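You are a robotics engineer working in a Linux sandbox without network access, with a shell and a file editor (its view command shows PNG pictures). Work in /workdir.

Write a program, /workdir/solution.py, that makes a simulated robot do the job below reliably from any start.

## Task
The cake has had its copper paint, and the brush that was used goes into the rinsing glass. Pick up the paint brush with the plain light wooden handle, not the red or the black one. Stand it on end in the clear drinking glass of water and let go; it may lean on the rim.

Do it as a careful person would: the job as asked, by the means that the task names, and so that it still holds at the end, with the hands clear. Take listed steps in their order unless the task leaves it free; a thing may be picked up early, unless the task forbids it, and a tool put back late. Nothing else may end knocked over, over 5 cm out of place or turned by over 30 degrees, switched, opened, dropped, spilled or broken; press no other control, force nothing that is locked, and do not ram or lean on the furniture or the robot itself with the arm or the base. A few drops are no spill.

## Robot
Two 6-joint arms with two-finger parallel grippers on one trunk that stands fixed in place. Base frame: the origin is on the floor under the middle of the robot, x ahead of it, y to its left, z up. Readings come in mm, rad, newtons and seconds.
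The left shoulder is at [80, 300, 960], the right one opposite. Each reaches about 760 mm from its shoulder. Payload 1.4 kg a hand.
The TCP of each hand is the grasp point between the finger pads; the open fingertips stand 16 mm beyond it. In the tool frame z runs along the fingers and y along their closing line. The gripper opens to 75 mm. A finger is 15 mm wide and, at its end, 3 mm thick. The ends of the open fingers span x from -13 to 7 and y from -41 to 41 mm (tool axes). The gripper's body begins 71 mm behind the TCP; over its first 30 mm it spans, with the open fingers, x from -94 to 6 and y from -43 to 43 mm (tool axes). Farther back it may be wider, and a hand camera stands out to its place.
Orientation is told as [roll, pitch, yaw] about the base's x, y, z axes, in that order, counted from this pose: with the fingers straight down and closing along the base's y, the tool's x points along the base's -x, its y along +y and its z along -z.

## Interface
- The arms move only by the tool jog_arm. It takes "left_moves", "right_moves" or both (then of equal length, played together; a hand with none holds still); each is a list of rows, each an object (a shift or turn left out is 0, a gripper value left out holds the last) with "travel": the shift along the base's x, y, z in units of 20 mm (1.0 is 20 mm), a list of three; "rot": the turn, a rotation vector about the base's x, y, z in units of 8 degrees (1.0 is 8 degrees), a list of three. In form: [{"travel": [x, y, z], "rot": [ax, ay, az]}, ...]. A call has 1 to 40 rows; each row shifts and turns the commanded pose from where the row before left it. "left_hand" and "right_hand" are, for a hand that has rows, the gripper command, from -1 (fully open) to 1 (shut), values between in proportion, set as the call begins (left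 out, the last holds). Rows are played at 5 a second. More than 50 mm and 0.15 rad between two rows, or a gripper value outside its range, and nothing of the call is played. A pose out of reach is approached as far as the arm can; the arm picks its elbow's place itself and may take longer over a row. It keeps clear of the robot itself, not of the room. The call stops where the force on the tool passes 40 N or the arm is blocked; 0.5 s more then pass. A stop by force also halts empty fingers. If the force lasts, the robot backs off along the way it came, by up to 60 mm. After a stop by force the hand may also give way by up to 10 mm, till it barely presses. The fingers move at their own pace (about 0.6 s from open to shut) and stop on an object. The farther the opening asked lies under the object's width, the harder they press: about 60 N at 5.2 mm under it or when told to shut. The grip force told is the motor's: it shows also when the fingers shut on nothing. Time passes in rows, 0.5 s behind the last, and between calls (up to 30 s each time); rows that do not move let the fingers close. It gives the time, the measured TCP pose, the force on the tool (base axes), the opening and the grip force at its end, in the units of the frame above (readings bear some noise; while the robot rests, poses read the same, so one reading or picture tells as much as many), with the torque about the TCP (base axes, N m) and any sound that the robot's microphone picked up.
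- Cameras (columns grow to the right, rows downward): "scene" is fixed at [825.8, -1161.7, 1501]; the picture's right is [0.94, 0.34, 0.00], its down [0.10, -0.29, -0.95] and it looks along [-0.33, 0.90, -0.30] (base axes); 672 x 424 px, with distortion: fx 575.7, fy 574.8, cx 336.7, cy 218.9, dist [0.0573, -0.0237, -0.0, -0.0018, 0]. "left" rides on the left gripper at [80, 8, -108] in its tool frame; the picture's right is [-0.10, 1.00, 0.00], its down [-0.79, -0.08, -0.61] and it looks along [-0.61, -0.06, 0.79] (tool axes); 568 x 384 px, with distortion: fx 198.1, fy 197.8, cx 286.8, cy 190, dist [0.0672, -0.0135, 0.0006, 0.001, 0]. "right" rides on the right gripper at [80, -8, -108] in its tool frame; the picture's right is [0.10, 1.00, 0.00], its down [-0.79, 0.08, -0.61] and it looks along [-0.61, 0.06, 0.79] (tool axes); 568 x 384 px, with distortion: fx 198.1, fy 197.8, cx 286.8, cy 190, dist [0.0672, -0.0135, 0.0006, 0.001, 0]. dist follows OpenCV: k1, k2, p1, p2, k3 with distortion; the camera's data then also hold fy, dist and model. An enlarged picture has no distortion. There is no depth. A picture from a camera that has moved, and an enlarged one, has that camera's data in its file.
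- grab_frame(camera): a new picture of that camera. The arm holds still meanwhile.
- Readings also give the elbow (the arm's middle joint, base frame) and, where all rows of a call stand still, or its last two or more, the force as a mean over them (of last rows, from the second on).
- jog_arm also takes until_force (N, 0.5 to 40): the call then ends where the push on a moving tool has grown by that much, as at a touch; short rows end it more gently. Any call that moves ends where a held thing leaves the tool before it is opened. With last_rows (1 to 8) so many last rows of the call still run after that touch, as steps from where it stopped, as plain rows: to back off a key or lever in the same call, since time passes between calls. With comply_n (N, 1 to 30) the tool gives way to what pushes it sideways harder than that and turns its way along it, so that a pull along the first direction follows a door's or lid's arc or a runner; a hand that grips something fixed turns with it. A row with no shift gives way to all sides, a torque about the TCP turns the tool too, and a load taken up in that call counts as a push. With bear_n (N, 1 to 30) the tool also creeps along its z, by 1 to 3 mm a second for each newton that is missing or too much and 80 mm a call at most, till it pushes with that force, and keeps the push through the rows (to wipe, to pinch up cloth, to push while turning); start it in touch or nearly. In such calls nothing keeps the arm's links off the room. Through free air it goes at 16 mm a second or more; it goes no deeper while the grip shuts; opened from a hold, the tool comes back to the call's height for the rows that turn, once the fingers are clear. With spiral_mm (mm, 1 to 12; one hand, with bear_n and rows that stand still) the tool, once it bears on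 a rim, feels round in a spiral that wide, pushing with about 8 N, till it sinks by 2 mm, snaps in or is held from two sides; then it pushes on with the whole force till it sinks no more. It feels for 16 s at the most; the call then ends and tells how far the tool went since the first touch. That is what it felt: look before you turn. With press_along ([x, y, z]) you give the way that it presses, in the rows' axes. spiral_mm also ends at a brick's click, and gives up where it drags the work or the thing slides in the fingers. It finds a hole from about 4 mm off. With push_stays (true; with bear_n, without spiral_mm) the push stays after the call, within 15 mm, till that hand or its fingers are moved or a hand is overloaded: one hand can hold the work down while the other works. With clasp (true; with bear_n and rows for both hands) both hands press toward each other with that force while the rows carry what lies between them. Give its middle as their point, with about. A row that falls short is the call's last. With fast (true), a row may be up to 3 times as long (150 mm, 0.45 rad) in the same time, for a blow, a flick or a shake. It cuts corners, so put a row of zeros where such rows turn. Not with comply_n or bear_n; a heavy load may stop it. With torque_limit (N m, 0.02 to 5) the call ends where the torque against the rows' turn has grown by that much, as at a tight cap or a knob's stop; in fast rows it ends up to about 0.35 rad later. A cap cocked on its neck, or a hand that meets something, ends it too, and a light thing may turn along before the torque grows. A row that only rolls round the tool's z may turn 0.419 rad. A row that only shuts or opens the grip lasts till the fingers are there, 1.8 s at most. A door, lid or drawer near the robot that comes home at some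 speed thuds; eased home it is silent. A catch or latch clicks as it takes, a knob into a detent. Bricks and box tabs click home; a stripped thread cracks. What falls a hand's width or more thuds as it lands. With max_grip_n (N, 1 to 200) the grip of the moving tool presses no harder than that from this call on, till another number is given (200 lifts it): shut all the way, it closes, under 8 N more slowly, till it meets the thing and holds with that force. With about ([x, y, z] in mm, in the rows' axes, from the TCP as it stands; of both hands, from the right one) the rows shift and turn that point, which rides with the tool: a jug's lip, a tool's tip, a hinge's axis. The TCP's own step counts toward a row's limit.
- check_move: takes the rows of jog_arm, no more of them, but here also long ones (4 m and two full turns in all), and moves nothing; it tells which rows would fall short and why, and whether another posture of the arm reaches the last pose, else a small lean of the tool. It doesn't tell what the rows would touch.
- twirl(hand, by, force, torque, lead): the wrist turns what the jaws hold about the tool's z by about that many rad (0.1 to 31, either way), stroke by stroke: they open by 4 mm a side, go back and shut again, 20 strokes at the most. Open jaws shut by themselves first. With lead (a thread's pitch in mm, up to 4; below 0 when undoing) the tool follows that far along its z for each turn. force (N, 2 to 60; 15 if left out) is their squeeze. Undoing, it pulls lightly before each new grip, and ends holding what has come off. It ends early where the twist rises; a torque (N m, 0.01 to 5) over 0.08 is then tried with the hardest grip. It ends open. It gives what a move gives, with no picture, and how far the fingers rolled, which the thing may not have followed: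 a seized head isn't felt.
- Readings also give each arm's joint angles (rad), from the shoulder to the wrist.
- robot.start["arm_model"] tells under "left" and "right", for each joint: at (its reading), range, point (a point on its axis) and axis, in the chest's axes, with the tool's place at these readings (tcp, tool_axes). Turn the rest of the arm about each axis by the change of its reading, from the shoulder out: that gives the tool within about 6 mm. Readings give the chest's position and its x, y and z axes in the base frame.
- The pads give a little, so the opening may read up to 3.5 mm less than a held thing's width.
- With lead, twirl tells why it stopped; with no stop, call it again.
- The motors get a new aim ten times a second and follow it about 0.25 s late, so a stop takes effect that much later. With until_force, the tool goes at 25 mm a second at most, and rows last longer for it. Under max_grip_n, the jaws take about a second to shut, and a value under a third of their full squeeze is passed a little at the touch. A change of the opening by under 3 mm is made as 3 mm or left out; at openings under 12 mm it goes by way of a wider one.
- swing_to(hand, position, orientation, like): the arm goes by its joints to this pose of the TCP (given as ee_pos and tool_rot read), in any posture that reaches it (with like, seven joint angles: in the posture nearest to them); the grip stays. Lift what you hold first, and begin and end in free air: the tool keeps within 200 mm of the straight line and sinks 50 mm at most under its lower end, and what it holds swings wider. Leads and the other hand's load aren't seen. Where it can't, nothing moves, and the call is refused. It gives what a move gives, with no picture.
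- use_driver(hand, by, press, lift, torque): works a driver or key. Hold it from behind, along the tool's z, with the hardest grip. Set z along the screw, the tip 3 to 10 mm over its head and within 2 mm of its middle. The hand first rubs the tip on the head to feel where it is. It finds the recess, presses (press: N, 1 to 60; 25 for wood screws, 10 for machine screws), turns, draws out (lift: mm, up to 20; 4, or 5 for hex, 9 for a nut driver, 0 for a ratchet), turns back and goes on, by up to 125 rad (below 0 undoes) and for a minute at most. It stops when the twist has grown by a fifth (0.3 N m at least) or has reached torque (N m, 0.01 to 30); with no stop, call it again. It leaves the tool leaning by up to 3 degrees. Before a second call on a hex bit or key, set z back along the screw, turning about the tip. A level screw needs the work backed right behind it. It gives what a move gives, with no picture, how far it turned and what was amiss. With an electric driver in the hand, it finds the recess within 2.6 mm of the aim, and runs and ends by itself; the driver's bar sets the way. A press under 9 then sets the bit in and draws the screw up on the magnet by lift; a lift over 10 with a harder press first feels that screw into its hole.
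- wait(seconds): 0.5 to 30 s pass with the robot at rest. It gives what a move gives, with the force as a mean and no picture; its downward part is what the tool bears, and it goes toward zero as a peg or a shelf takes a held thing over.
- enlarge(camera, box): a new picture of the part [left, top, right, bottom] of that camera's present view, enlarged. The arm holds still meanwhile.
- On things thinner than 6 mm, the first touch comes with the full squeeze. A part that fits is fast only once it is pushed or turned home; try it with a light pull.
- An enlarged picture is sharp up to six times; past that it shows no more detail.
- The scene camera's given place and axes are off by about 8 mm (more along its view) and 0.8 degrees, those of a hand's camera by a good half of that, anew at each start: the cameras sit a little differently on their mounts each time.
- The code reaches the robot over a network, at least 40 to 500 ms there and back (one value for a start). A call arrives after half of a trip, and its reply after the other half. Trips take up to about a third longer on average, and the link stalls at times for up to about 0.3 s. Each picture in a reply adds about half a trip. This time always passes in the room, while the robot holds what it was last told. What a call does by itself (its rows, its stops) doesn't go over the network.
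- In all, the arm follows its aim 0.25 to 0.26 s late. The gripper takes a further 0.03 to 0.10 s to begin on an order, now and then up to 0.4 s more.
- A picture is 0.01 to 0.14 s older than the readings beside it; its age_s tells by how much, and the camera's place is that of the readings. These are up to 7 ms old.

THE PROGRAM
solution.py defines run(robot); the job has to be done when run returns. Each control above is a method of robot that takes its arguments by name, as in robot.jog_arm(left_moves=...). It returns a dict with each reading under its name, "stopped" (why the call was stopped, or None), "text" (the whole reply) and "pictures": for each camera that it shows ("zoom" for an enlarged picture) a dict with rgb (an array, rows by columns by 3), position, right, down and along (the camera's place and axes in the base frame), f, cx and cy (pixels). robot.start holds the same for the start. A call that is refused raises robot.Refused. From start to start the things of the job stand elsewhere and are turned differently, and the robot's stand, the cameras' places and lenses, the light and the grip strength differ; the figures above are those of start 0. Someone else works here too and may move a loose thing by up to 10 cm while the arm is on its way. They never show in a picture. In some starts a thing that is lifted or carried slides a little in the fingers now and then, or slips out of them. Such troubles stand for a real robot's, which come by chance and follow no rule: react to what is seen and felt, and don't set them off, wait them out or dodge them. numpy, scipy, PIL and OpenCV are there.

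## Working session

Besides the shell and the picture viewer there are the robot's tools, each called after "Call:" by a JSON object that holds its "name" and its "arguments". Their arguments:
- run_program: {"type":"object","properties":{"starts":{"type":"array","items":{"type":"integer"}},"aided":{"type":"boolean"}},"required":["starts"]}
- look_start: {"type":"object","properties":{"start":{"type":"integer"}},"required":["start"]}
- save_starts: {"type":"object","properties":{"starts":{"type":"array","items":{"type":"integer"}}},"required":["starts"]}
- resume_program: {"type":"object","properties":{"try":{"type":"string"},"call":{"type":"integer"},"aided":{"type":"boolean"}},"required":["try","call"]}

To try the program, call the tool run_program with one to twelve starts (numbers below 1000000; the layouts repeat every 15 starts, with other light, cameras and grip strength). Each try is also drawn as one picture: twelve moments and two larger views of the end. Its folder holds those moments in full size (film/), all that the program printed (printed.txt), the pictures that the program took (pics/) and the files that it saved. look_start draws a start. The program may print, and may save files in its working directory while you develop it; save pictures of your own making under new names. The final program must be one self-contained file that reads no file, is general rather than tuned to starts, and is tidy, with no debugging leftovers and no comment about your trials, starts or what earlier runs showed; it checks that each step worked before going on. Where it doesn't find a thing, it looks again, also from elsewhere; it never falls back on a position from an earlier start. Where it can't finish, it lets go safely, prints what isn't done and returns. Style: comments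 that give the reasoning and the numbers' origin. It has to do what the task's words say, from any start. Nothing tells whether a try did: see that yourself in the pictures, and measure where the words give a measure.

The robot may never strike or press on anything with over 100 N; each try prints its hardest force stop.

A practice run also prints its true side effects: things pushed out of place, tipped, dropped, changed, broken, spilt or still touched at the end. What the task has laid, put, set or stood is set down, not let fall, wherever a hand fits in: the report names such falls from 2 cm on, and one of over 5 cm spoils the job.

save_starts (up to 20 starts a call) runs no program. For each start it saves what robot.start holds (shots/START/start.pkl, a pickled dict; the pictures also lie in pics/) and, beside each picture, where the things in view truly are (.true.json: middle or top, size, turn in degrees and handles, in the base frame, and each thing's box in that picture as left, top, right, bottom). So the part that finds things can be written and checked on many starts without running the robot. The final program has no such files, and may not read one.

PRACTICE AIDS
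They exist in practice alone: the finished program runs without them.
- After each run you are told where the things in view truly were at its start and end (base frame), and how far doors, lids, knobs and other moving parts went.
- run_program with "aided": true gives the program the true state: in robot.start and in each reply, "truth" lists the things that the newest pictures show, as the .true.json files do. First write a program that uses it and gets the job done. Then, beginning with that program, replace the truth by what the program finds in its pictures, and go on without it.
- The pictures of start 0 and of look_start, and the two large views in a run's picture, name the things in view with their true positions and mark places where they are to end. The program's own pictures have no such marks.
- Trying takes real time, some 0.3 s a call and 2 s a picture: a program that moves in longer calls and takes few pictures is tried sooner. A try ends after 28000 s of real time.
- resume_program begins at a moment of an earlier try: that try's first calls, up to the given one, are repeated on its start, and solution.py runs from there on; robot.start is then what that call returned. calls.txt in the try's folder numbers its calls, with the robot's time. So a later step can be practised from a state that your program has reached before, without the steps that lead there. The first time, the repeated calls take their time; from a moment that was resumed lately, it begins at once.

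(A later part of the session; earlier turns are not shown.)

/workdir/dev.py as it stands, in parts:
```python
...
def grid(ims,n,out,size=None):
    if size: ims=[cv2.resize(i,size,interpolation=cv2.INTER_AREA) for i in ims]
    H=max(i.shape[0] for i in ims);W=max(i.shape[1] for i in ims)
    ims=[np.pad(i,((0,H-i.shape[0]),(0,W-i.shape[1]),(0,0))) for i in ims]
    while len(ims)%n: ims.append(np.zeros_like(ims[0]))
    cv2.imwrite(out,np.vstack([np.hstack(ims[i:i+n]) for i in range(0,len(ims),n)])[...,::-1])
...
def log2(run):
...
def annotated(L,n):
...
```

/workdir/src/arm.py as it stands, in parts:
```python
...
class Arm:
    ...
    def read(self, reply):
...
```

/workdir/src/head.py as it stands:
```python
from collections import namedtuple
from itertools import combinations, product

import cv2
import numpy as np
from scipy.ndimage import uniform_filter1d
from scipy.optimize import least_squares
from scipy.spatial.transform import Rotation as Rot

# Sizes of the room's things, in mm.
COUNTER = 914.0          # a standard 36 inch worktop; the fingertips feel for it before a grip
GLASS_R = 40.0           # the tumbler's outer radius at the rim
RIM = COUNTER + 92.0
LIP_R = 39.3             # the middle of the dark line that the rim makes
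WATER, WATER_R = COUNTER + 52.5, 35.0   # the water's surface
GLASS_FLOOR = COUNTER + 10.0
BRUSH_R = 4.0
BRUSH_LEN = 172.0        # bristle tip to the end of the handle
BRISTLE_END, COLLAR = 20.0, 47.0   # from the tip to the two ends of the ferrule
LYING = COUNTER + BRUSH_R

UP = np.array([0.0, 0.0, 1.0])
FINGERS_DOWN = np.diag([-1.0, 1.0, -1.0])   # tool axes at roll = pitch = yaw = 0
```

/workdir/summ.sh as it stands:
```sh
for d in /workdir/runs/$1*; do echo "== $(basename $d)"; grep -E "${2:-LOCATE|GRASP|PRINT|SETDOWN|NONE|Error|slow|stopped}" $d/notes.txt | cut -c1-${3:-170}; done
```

Call:
{"name": "run_program", "arguments": {"starts": [20,21,22,23], "aided": true}}

```text
start 20: the program ran to its end; ended at 102 s after 84 calls; force stops 0; side effects: none; picture: runs/010_start20/film.png
truly, at the start (base frame, mm): wooden paint brush middle [395.0, -45.0, 918.0], turned -152.0 degrees; rinsing glass middle [560.0, -89.0, 960.0], turned -90.0 degrees; top tool cabinet drawer middle [552.0, 335.0, 779.0], slid to 0.0 (shut 0.0, open 475.0); wide black brush middle [614.0, 150.0, 919.0], turned -86.0 degrees; wooden paint brush bristles middle [319.0, -86.0, 918.0], turned to 0.3 degrees (shut 0.0, open 55.0); fine red brush middle [656.0, 159.0, 917.0], turned -93.0 degrees; pink icing comb middle [630.0, -400.0, 915.0], turned -90.0 degrees; wide black brush bristles middle [620.0, 60.0, 920.0], turned to 0.4 degrees (shut 0.0, open 55.0); fine red brush bristles middle [652.0, 77.0, 917.0], turned to 0.3 degrees (shut 0.0, open 55.0)
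truly, at the end (base frame, mm): wooden paint brush middle [588.0, -82.0, 1002.0], turned -160.0 degrees; rinsing glass middle [560.0, -89.0, 960.0], turned -90.0 degrees; pink icing comb middle [630.0, -400.0, 915.0], turned -90.0 degrees; wide black brush middle [614.0, 150.0, 919.0], turned -86.0 degrees; fine red brush middle [656.0, 159.0, 917.0], turned -93.0 degrees; small paint bowl middle [678.0, -160.0, 937.0], turned -90.0 degrees; top tool cabinet drawer middle [552.0, 335.0, 779.0], slid to 0.0 (shut 0.0, open 475.0); wide black brush bristles middle [620.0, 60.0, 920.0], turned to 0.4 degrees (shut 0.0, open 55.0); fine red brush bristles middle [652.0, 77.0, 917.0], turned to 0.3 degrees (shut 0.0, open 55.0)
truly, parts that move: top tool cabinet drawer slides from 0 (shut) to 475 (open) mm: 0 at the start, 0 to 0 on the way, 0 at the end; wooden paint brush bristles turns from 0 (shut) to 55 (open) degrees: 0.3 at the start, -0.5 to 0.4 on the way, 0.1 at the end; wide black brush bristles turns from 0 (shut) to 55 (open) degrees: 0.4 at the start, 0.4 to 0.4 on the way, 0.4 at the end; fine red brush bristles turns from 0 (shut) to 55 (open) degrees: 0.3 at the start, 0.3 to 0.3 on the way, 0.3 at the end; left base cupboard door turns from 0 (shut) to 108 (open) degrees: 0 at the start, 0 to 0 on the way, 0 at the end; turntable platter turns from 0 (shut) to 360 (open) degrees: 0 at the start, 0 to 0 on the way, 0 at the end
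Starting over: the brush isn't under the hand
The wooden brush stands in the glass.

start 21: the program ran to its end; ended at 91 s after 77 calls; force stops 0; side effects: none; picture: runs/010_start21/film.png
truly, at the start (base frame, mm): wooden paint brush middle [395.0, -126.0, 918.0], turned 65.0 degrees; rinsing glass middle [560.0, -123.0, 960.0], turned -90.0 degrees; top tool cabinet drawer middle [552.0, 385.0, 779.0], slid to 0.0 (shut 0.0, open 475.0); wide black brush middle [614.0, 116.0, 919.0], turned -86.0 degrees; wooden paint brush bristles middle [432.0, -49.0, 918.0], turned to 0.3 degrees (shut 0.0, open 55.0); fine red brush middle [656.0, 125.0, 917.0], turned -93.0 degrees; pink icing comb middle [630.0, -350.0, 915.0], turned -90.0 degrees; wide black brush bristles middle [620.0, 26.0, 920.0], turned to 0.4 degrees (shut 0.0, open 55.0)
truly, at the end (base frame, mm): wooden paint brush middle [562.0, -152.0, 1002.0], turned 98.0 degrees; rinsing glass middle [560.0, -123.0, 960.0], turned -90.0 degrees; pink icing comb middle [630.0, -350.0, 915.0], turned -90.0 degrees; wide black brush middle [614.0, 116.0, 919.0], turned -86.0 degrees; small paint bowl middle [678.0, -194.0, 937.0], turned -90.0 degrees; fine red brush middle [656.0, 125.0, 917.0], turned -93.0 degrees; top tool cabinet drawer middle [552.0, 385.0, 779.0], slid to 0.0 (shut 0.0, open 475.0); wide black brush bristles middle [620.0, 26.0, 920.0], turned to 0.4 degrees (shut 0.0, open 55.0)
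truly, parts that move: top tool cabinet drawer slides from 0 (shut) to 475 (open) mm: 0 at the start, 0 to 0 on the way, 0 at the end; wooden paint brush bristles turns from 0 (shut) to 55 (open) degrees: 0.3 at the start, 0.1 to 0.6 on the way, 0.1 at the end; wide black brush bristles turns from 0 (shut) to 55 (open) degrees: 0.4 at the start, 0.4 to 0.4 on the way, 0.4 at the end; left base cupboard door turns from 0 (shut) to 108 (open) degrees: 0 at the start, 0 to 0 on the way, 0 at the end; fine red brush bristles turns from 0 (shut) to 55 (open) degrees: 0.3 at the start, 0.3 to 0.3 on the way, 0.3 at the end; turntable platter turns from 0 (shut) to 360 (open) degrees: 0 at the start, 0 to 0 on the way, 0 at the end
Starting over: the brush has been moved
The wooden brush stands in the glass.

start 22: the program ran to its end; ended at 150 s after 121 calls; force stops 0; side effects: none; picture: runs/010_start22/film.png
truly, at the start (base frame, mm): wooden paint brush middle [431.0, 20.0, 918.0], turned -32.0 degrees; rinsing glass middle [610.0, 81.0, 960.0], turned -90.0 degrees; top tool cabinet drawer middle [602.0, 335.0, 779.0], slid to 0.0 (shut 0.0, open 475.0); wooden paint brush bristles middle [503.0, -26.0, 918.0], turned to 0.3 degrees (shut 0.0, open 55.0); wide black brush middle [664.0, 320.0, 919.0], turned -86.0 degrees; wide black brush bristles middle [670.0, 230.0, 920.0], turned to 0.4 degrees (shut 0.0, open 55.0); pink icing comb middle [680.0, -400.0, 915.0], turned -90.0 degrees; second tool cabinet drawer middle [602.0, 335.0, 635.0], slid to 0.0 (shut 0.0, open 475.0); left base cupboard door middle [404.0, -192.0, 510.0], turned to 0.0 degrees (shut 0.0, open 108.0); fine red brush middle [706.0, 329.0, 917.0], turned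 -93.0 degrees
truly, at the end (base frame, mm): wooden paint brush middle [581.0, 76.0, 1003.0], turned -1.0 degrees; rinsing glass middle [610.0, 81.0, 960.0], turned -90.0 degrees; wide black brush middle [664.0, 320.0, 919.0], turned -86.0 degrees; wide black brush bristles middle [670.0, 230.0, 920.0], turned to 0.4 degrees (shut 0.0, open 55.0); pink icing comb middle [680.0, -400.0, 915.0], turned -90.0 degrees; fine red brush bristles middle [702.0, 247.0, 917.0], turned to 0.3 degrees (shut 0.0, open 55.0); fine red brush middle [706.0, 329.0, 917.0], turned -93.0 degrees; top tool cabinet drawer middle [602.0, 335.0, 779.0], slid to 0.0 (shut 0.0, open 475.0)
truly, parts that move: top tool cabinet drawer slides from 0 (shut) to 475 (open) mm: 0 at the start, 0 to 0 on the way, 0 at the end; wooden paint brush bristles turns from 0 (shut) to 55 (open) degrees: 0.3 at the start, -0.1 to 0.5 on the way, -0.1 at the end; wide black brush bristles turns from 0 (shut) to 55 (open) degrees: 0.4 at the start, 0.4 to 0.4 on the way, 0.4 at the end; second tool cabinet drawer slides from 0 (shut) to 475 (open) mm: 0 at the start, 0 to 0 on the way, 0 at the end; left base cupboard door turns from 0 (shut) to 108 (open) degrees: 0 at the start, 0 to 0 on the way, 0 at the end; fine red brush bristles turns from 0 (shut) to 55 (open) degrees: 0.3 at the start, 0.3 to 0.3 on the way, 0.3 at the end; turntable platter turns from 0 (shut) to 360 (open) degrees: 0 at the start, 0 to 0 on the way, 0 at the end
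Starting over: the brush has been moved
The wooden brush stands in the glass.

start 23: the program ran to its end; ended at 143 s after 114 calls; force stops 0; side effects: none; picture: runs/010_start23/film.png
truly, at the start (base frame, mm): wooden paint brush middle [427.0, 147.0, 918.0], turned -104.0 degrees; rinsing glass middle [560.0, 33.0, 960.0], turned -90.0 degrees; wooden paint brush bristles middle [407.0, 63.0, 918.0], turned to 0.3 degrees (shut 0.0, open 55.0); wide black brush middle [614.0, 272.0, 919.0], turned -86.0 degrees; wide black brush bristles middle [620.0, 182.0, 920.0], turned to 0.4 degrees (shut 0.0, open 55.0); top tool cabinet drawer middle [552.0, 385.0, 779.0], slid to 0.0 (shut 0.0, open 475.0); fine red brush middle [656.0, 281.0, 917.0], turned -93.0 degrees; pink icing comb middle [630.0, -350.0, 915.0], turned -90.0 degrees
truly, at the end (base frame, mm): wooden paint brush middle [531.0, 32.0, 1003.0], turned 12.0 degrees; rinsing glass middle [560.0, 33.0, 960.0], turned -90.0 degrees; wide black brush middle [614.0, 272.0, 919.0], turned -86.0 degrees; pink icing comb middle [630.0, -350.0, 915.0], turned -90.0 degrees; wide black brush bristles middle [620.0, 182.0, 920.0], turned to 0.4 degrees (shut 0.0, open 55.0); fine red brush middle [656.0, 281.0, 917.0], turned -93.0 degrees; fine red brush bristles middle [652.0, 199.0, 917.0], turned to 0.3 degrees (shut 0.0, open 55.0); top tool cabinet drawer middle [552.0, 385.0, 779.0], slid to 0.0 (shut 0.0, open 475.0)
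truly, parts that move: wooden paint brush bristles turns from 0 (shut) to 55 (open) degrees: 0.3 at the start, -0.3 to 0.5 on the way, -0.2 at the end; wide black brush bristles turns from 0 (shut) to 55 (open) degrees: 0.4 at the start, 0.4 to 0.4 on the way, 0.4 at the end; top tool cabinet drawer slides from 0 (shut) to 475 (open) mm: 0 at the start, 0 to 0 on the way, 0 at the end; fine red brush bristles turns from 0 (shut) to 55 (open) degrees: 0.3 at the start, 0.3 to 0.3 on the way, 0.3 at the end; second tool cabinet drawer slides from 0 (shut) to 475 (open) mm: 0 at the start, 0 to 0 on the way, 0 at the end; turntable platter turns from 0 (shut) to 360 (open) degrees: 0 at the start, 0 to 0 on the way, 0 at the end
Starting over: stopped in row 6 (left hand): the held thing left the tool; the commanded pose is now the measured one
The wooden brush stands in the glass.
```

```bash
cd /workdir; sh summ.sh 009
```

```text
== 009*grep: /workdir/runs/009*/notes.txt: No such file or directory
```

```bash
cd /workdir; sh summ.sh 010; grep -h GLASS runs/010*/notes.txt | awk '{print $2,$3,$4}' | sort | tr '\n' ';'; echo; grep -v "  pic" runs/010_start23/notes.txt | cut -c1-150 | sed -n 12,50p
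```

```text
== 010_start20
  LOCATE ['scene', 'right', 'left'] chi 4 [ 560.  -80. 1006.] tip-glass [-249.  -14.  -88.] [87. 50. -0.] ERR glass [-0.  9.  0.] rel [  1. -12.  -0.] 1deg
GRASP right 0.6 True 138 [-97.   0.  26.] roll -5
    TRACE right NONE {}
PRINT Starting over: the brush isn't under the hand
  LOCATE ['scene', 'right', 'left'] chi 5 [ 562.  -82. 1006.] tip-glass [-253.  -80.  -88.] [98. 22. -0.] ERR glass [2. 7. 0.] rel [  2. -13.  -0.] 3deg
GRASP right 0.4 True 138 [-97.   0.  26.] roll -0
  LOCATE ['left', 'scene'] chi 6 [ 555.  -94. 1006.] tip-glass [-93. -30.  56.] [41. 17. 90.] ERR glass [-5. -5.  0.] rel [ 1. -1.  2.] 2deg
  LOCATE ['left', 'scene'] chi 6 [ 558.  -97. 1006.] tip-glass [ 2.  4. 19.] [37. 18. 91.] ERR glass [-2. -8.  0.] rel [-0.  1.  2.] 3deg
  LOCATE ['left', 'scene'] chi 5 [ 557.  -96. 1006.] tip-glass [  0.  -2. -32.] [38. 18. 91.] ERR glass [-3. -7.  0.] rel [0. 1. 2.] 2deg
  LOCATE ['left', 'scene'] chi 516 NONE 
  LOCATE ['left', 'left'] chi 84 NONE 
  LOCATE ['left', 'scene'] chi 14 [ 572. -102. 1006.] tip-glass [-27. -15. -76.] [58. 25. 77.] ERR glass [ 12. -13.   0.] rel [ 0. -2.  5.] 3deg
PRINT The wooden brush stands in the glass.
== 010_start21
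  LOCATE ['scene', 'right', 'left'] chi 8 [ 554. -117. 1006.] tip-glass [-123.   81.  -88.] [-41. -91.   0.] ERR glass [-6.  6.  0.] rel [-0. -4. -0.] 1deg
GRASP left 3.6 True 138 [-94.  -0.  34.] roll 15
PRINT Starting over: the brush has been moved
  LOCATE ['scene', 'right', 'left'] chi 9 [ 552. -121. 1006.] tip-glass [-113.  155.  -88.] [-47. -88.   0.] ERR glass [-8.  2.  0.] rel [ 1. -4. -0.] 0deg
GRASP left 1.7 True 138 [-97.  -0.  26.] roll 10
  LOCATE ['right', 'scene'] chi 4 [ 559. -119. 1006.] tip-glass [-77.  63.  54.] [  1. -44.  90.] ERR glass [-1.  4.  0.] rel [ 1. -0. -1.] 1deg
  LOCATE ['right', 'scene'] chi 2 [ 561. -124. 1006.] tip-glass [-1. -0. 36.] [  1. -36.  93.] ERR glass [ 1. -1.  0.] rel [-1.  3. -1.] 1deg
  LOCATE ['right', 'scene'] chi 2 [ 559. -121. 1006.] tip-glass [  0.  -1. -39.] [  3. -40.  92.] ERR glass [-1.  2.  0.] rel [-1.  4.  2.] 2deg
  LOCATE ['right', 'scene'] chi 6 [ 560. -146. 1006.] tip-glass [ -7.  31. -82.] [  8. -59.  81.] ERR glass [ -0. -23.   0.] rel [-1.  2. -1.] 1deg
PRINT The wooden brush stands in the glass.
== 010_start22
  LOCATE ['scene', 'right', 'left'] chi 4 [ 613.   72. 1006.] tip-glass [-100. -109.  -88.] [-84.  54.  -0.] ERR glass [ 3. -9.  0.] rel [-3.  5. -0.] 0deg
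GRASP right 1.3 True 138 [-98.  -0. -17.] roll -5
PRINT Starting over: the brush has been moved
  LOCATE ['scene', 'right', 'left'] chi 5 [ 615.   78. 1006.] tip-glass [ -60. -178.  -88.] [-94.  33.  -0.] ERR glass [ 5. -3.  0.] rel [-2.  2. -0.] 0deg
GRASP right 4.6 False 90 [ 97.  -0. -26.] roll 5
SETDOWN [ 486. -107.  927.]
  LOCATE ['scene', 'right', 'left'] chi 5 [ 616.   76. 1006.] tip-glass [ -46. -241.  -88.] [-82.  57.  -0.] ERR glass [ 6. -5.  0.] rel [-3.  2. -0.] 1deg
GRASP right 0.9 True 138 [-98.  -0. -17.] roll 0
  LOCATE ['left', 'scene'] chi 6 [ 607.   77. 1006.] tip-glass [-72. -57.  41.] [ 23. -32.  92.] ERR glass [-3. -4.  0.] rel [-0. -1. -0.] 0deg
  LOCATE ['left', 'scene'] chi 2 [ 610.   74. 1006.] tip-glass [-11.  10.  37.] [-25.  33.  91.] ERR glass [ 0. -7.  0.] rel [-1.  1.  1.] 1deg
  LOCATE ['left', 'scene'] chi 1 [ 611.   76. 1006.] tip-glass [ -1.   4. -27.] [-23.  33.  92.] ERR glass [ 1. -5.  0.] rel [0. 1. 2.] 1deg
    TRACE left NONE {'tone': 0.21, 'scale': 0.59, 'bristles': array([ 6., -6., 20.]), 'ferrule': array([ 3., -7., 22.]), 'handle': array([ 62., -37., 125.])}
  LOCATE ['left', 'scene'] chi 7 [ 609.   93. 1006.] tip-glass [ 24.   7. -80.] [-57. -11.  82.] ERR glass [-1. 12.  0.] rel [-5. 13.  1.] 7deg
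PRINT The wooden brush stands in the glass.
== 010_start23
  LOCATE ['scene', 'right', 'left'] chi 6 [ 567.   34. 1006.] tip-glass [-158.   27.  -88.] [26. 97.  0.] ERR glass [7. 1. 0.] rel [-1.  7.  0.] 1deg
GRASP left 0.3 True 138 [-100.    0.    9.] roll -5
      jog l 6 30.9 [427. 182. 967.] F [-0.  1. -2.] 0.0 stopped in row 6 (left hand): the held thing left the tool; the commanded pose is now the measured one
PRINT Starting over: stopped in row 6 (left hand): the held thing left the tool; the commanded pose is now the measured one
    TRACE right NONE {}
    TRACE right NONE {}
    TRACE right NONE {'tone': 0.14, 'scale': 1.01, 'bristles': array([0., 0., 0.]), 'ferrule': array([0., 0., 0.]), 'handle': array([0., 0., 0.])}
  LOCATE ['scene', 'right', 'left'] chi 7 [ 565.   35. 1006.] tip-glass [-166.   29.  -88.] [27. 96.  0.] ERR glass [5. 2. 0.] rel [-2.  7.  0.] 1deg
GRASP left 0.3 True 138 [-100.    0.    8.] roll -5
    TRACE right NONE {'tone': 0.19, 'scale': 0.98, 'bristles': array([ 3.,  0., 20.]), 'ferrule': array([-8., -8., 27.]), 'handle': array([ 29., -33., 115.])}
  LOCATE ['right', 'scene'] chi 5 [ 557.   34. 1006.] tip-glass [-44.  27.  30.] [12. -5. 99.] ERR glass [-3.  1.  0.] rel [2. 3. 2.] 3deg
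  LOCATE ['right', 'scene'] chi 4 [ 558.   35. 1006.] tip-glass [ -6. -16.  35.] [-21. -31.  93.] ERR glass [-2.  2.  0.] rel [-1. -3.  2.] 2deg
  LOCATE ['right', 'scene'] chi 4 [ 561.   39. 1006.] tip-glass [ -2.  -4. -23.] [-21. -33.  92.] ERR glass [1. 6. 0.] rel [-1. -3.  3.] 1deg
    TRACE scene NONE {'tone': 0.22, 'scale': 0.68, 'bristles': array([ 8., -6., 20.]), 'ferrule': array([ 9., -8., 27.]), 'handle': array([ 58., -37., 125.])}
  LOCATE ['right', 'right'] chi 12 [ 553.   45. 1006.] tip-glass [ 19.  14. -77.] [-54. -17.  83.] ERR glass [-7. 12.  0.] rel [-8.  3.  4.] 4deg
PRINT The wooden brush stands in the glass.
left 45.0 0.58;left 45.0 0.60;left 45.0 0.62;left 45.0 0.63;left 45.0 0.64;left 45.0 0.64;left 45.0 0.65;left 45.0 0.65;left 45.0 0.66;left 45.0 0.67;left 45.0 0.71;left 45.0 0.72;left 45.0 0.75;left 45.0 0.79;left 45.0 0.80;left 45.0 0.83;left 45.0 0.87;left 45.0 0.87;left 45.0 0.89;right 150.0 0.27;right 150.0 0.30;right 150.0 0.34;right 45.0 0.23;right 45.0 0.26;right 45.0 0.28;right 45.0 0.39;right 45.0 0.39;right 45.0 0.40;right 45.0 0.66;right 45.0 0.72;right 45.0 0.76;right 45.0 0.77;right 45.0 0.79;right 45.0 0.80;right 45.0 0.80;right 45.0 0.81;right 45.0 0.81;right 45.0 0.84;right 45.0 0.84;right 45.0 0.85;right 45.0 0.85;right 45.0 0.86;right 45.0 0.87;right 45.0 0.89;right 45.0 0.90;right 45.0 0.90;right 45.0 0.91;scene 400.0 0.79;scene 400.0 0.85;scene 400.0 0.86;scene 400.0 0.90;scene 45.0 0.67;scene 45.0 0.70;scene 45.0 0.74;scene 45.0 0.77;scene 45.0 0.80;scene 45.0 0.83;scene 45.0 0.83;scene 45.0 0.86;scene 45.0 0.87;scene 45.0 0.88;scene 45.0 0.88;scene 45.0 0.88;scene 45.0 0.89;scene 45.0 0.90;scene 45.0 0.91;scene 45.0 0.91;scene 45.0 0.91;scene 45.0 0.92;scene 45.0 0.92;scene 45.0 0.93;scene 45.0 0.93;scene 45.0 0.93;scene 45.0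 0.94;scene 45.0 0.94;scene 45.0 0.95;scene 45.0 0.97;
GRASP left 0.3 True 138 [-100.    0.    9.] roll -5
      jog l 20 15.3 [436. 190. 982.] F [-8.  1. -4.] 32.5 
    TRACE left --P {'tone': 0.21, 'scale': 1.01, 'bristles': array([0., 0., 0.]), 'ferrule': array([0., 0., 0.]), 'handle': array([ 55., -36., 119.])}
    on_counter [394.  55. 918.] 73
      jog l 5 17.5 [437. 184. 946.] F [3. 0. 2.] 32.5 
    TRACE left --P {'tone': 0.21, 'scale': 1.01, 'bristles': array([0., 0., 0.]), 'ferrule': array([0., 0., 0.]), 'handle': array([ 57., -37., 124.])}
    on_counter [394.  55. 918.] 73
      jog l 3 19.2 [432. 184. 938.] F [3. 0. 1.] 32.5 
      jog l 2 20.3 [431. 183. 932.] F [ 7. -1.  1.] 32.5 
      jog l 2 21.6 [431. 183. 932.] F [ 6. -2.  5.] 32.5 
      jog l 2 22.7 [431. 183. 932.] F [ 6. -0.  6.] 32.5 
      jog l 4 24.4 [425. 185. 931.] F [ 5. -1.  5.] 15.6 
      jog l 3 25.7 [425. 185. 931.] F [4. 0. 6.] 15.6 
      jog l 4 27.4 [432. 183. 931.] F [ 2. -0.  3.] 5.6 
      jog l 4 28.9 [431. 183. 936.] F [-6.  2. -3.] 5.6 
      jog l 6 30.9 [427. 182. 967.] F [-0.  1. -2.] 0.0 stopped in row 6 (left hand): the held thing left the tool; the commanded pose is now the meas
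PRINT Starting over: stopped in row 6 (left hand): the held thing left the tool; the commanded pose is now the measured one
      jog l 1 31.8 [428. 182. 967.] F [-0.  0. -1.] 0.0 
      jog l 4 33.5 [428. 182. 967.] F [-1.  1. -1.] 32.0 
      jog l 4 35.0 [427. 182. 982.] F [-3.  2. -2.] 32.0 
      jog l 7 37.0 [ 422.  180. 1029.] F [-2. -0. -0.] 32.0 
      jog l 20 41.8 [ 340.  288. 1134.] F [4. 0. 5.] 14.0 
    GLASS scene 45.0 0.86 [563.  40. 992.]
    TRACE scene -PP {'tone': 0.19, 'scale': 0.5, 'bristles': array([ 9., 11., 18.]), 'ferrule': array([-8., -8., 27.]), 'handle': array([ 51., -37., 1
  PERCH (array([ 367., -100., 1229.]), array([ 66.,  39., -64.]))
      jog r 11 46.4 [ 364. -102. 1229.] F [-2. -4. -6.] 14.1 
    GLASS right 45.0 0.91 [ 553.   23. 1000.]
    TRACE right NONE {}
  PERCH (array([ 440., -185., 1213.]), array([ 47.,  68., -56.]))
      jog r 10 51.0 [ 444. -182. 1210.] F [ 1.  0. -1.] 14.1 
    GLASS right 45.0 0.80 [554.  29. 999.]
    TRACE right NONE {}
  PERCH (array([ 350.,  -72., 1229.]), array([ 67.,  37., -64.]))
      jog r 20 57.4 [ 350.  -73. 1234.] F [-2. -3. -6.] 14.1 
    GLASS right 45.0 0.84 [559.  28. 996.]
    TRACE right NONE {'tone': 0.14, 'scale': 1.01, 'bristles': array([0., 0., 0.]), 'ferrule': array([0., 0., 0.]), 'handle': array([0., 0., 0.])}
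  PERCH None
      jog r 12 62.3 [ 341. -291. 1134.] F [1. 1. 0.] 14.1 
    GLASS scene 45.0 0.87 [563.  40. 992.]
```

View /workdir/runs/010_start23/film.png

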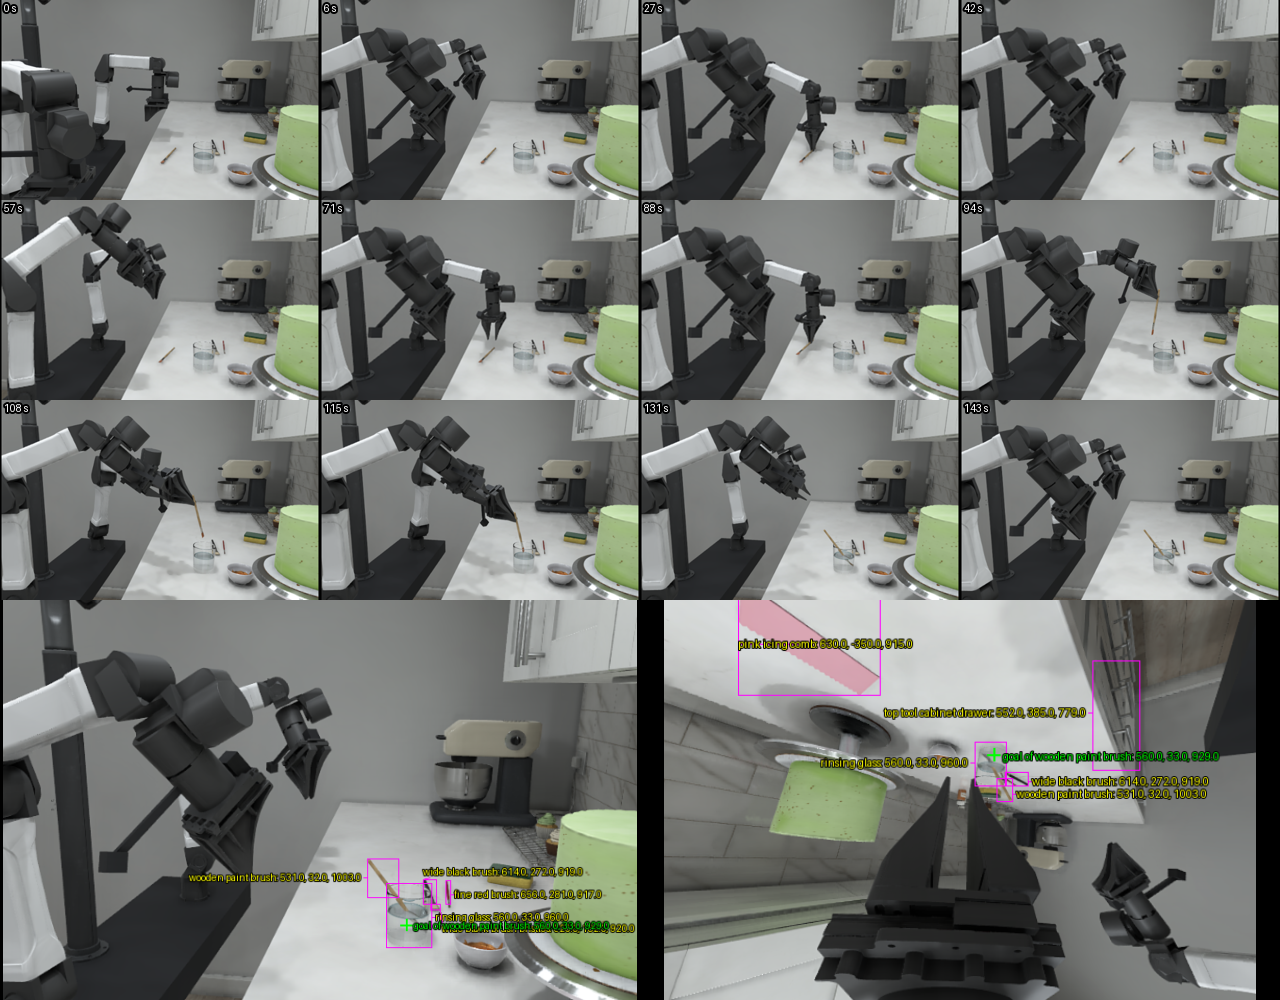

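```bash
cd /workdir; cat > last.py <<'E'
exec(open('/workdir/dev.py').read())
import sys
ims=[]
for spec in sys.argv[1:]:
    run,k=spec.split(':'); L=log2(run)
    I=[n-1 for n in range(len(L)) if L[n][0]=='trace'][-int(k):]
    ims+=[annotated(L,n) for n in I]
grid(ims,3 if len(ims)<10 else 4,'/workdir/pics/a.png',(510,340) if len(ims)<10 else (420,280))
E
python3 last.py 010_start20:3 010_start22:3 010_start23:3
```

```text
(no output)
```

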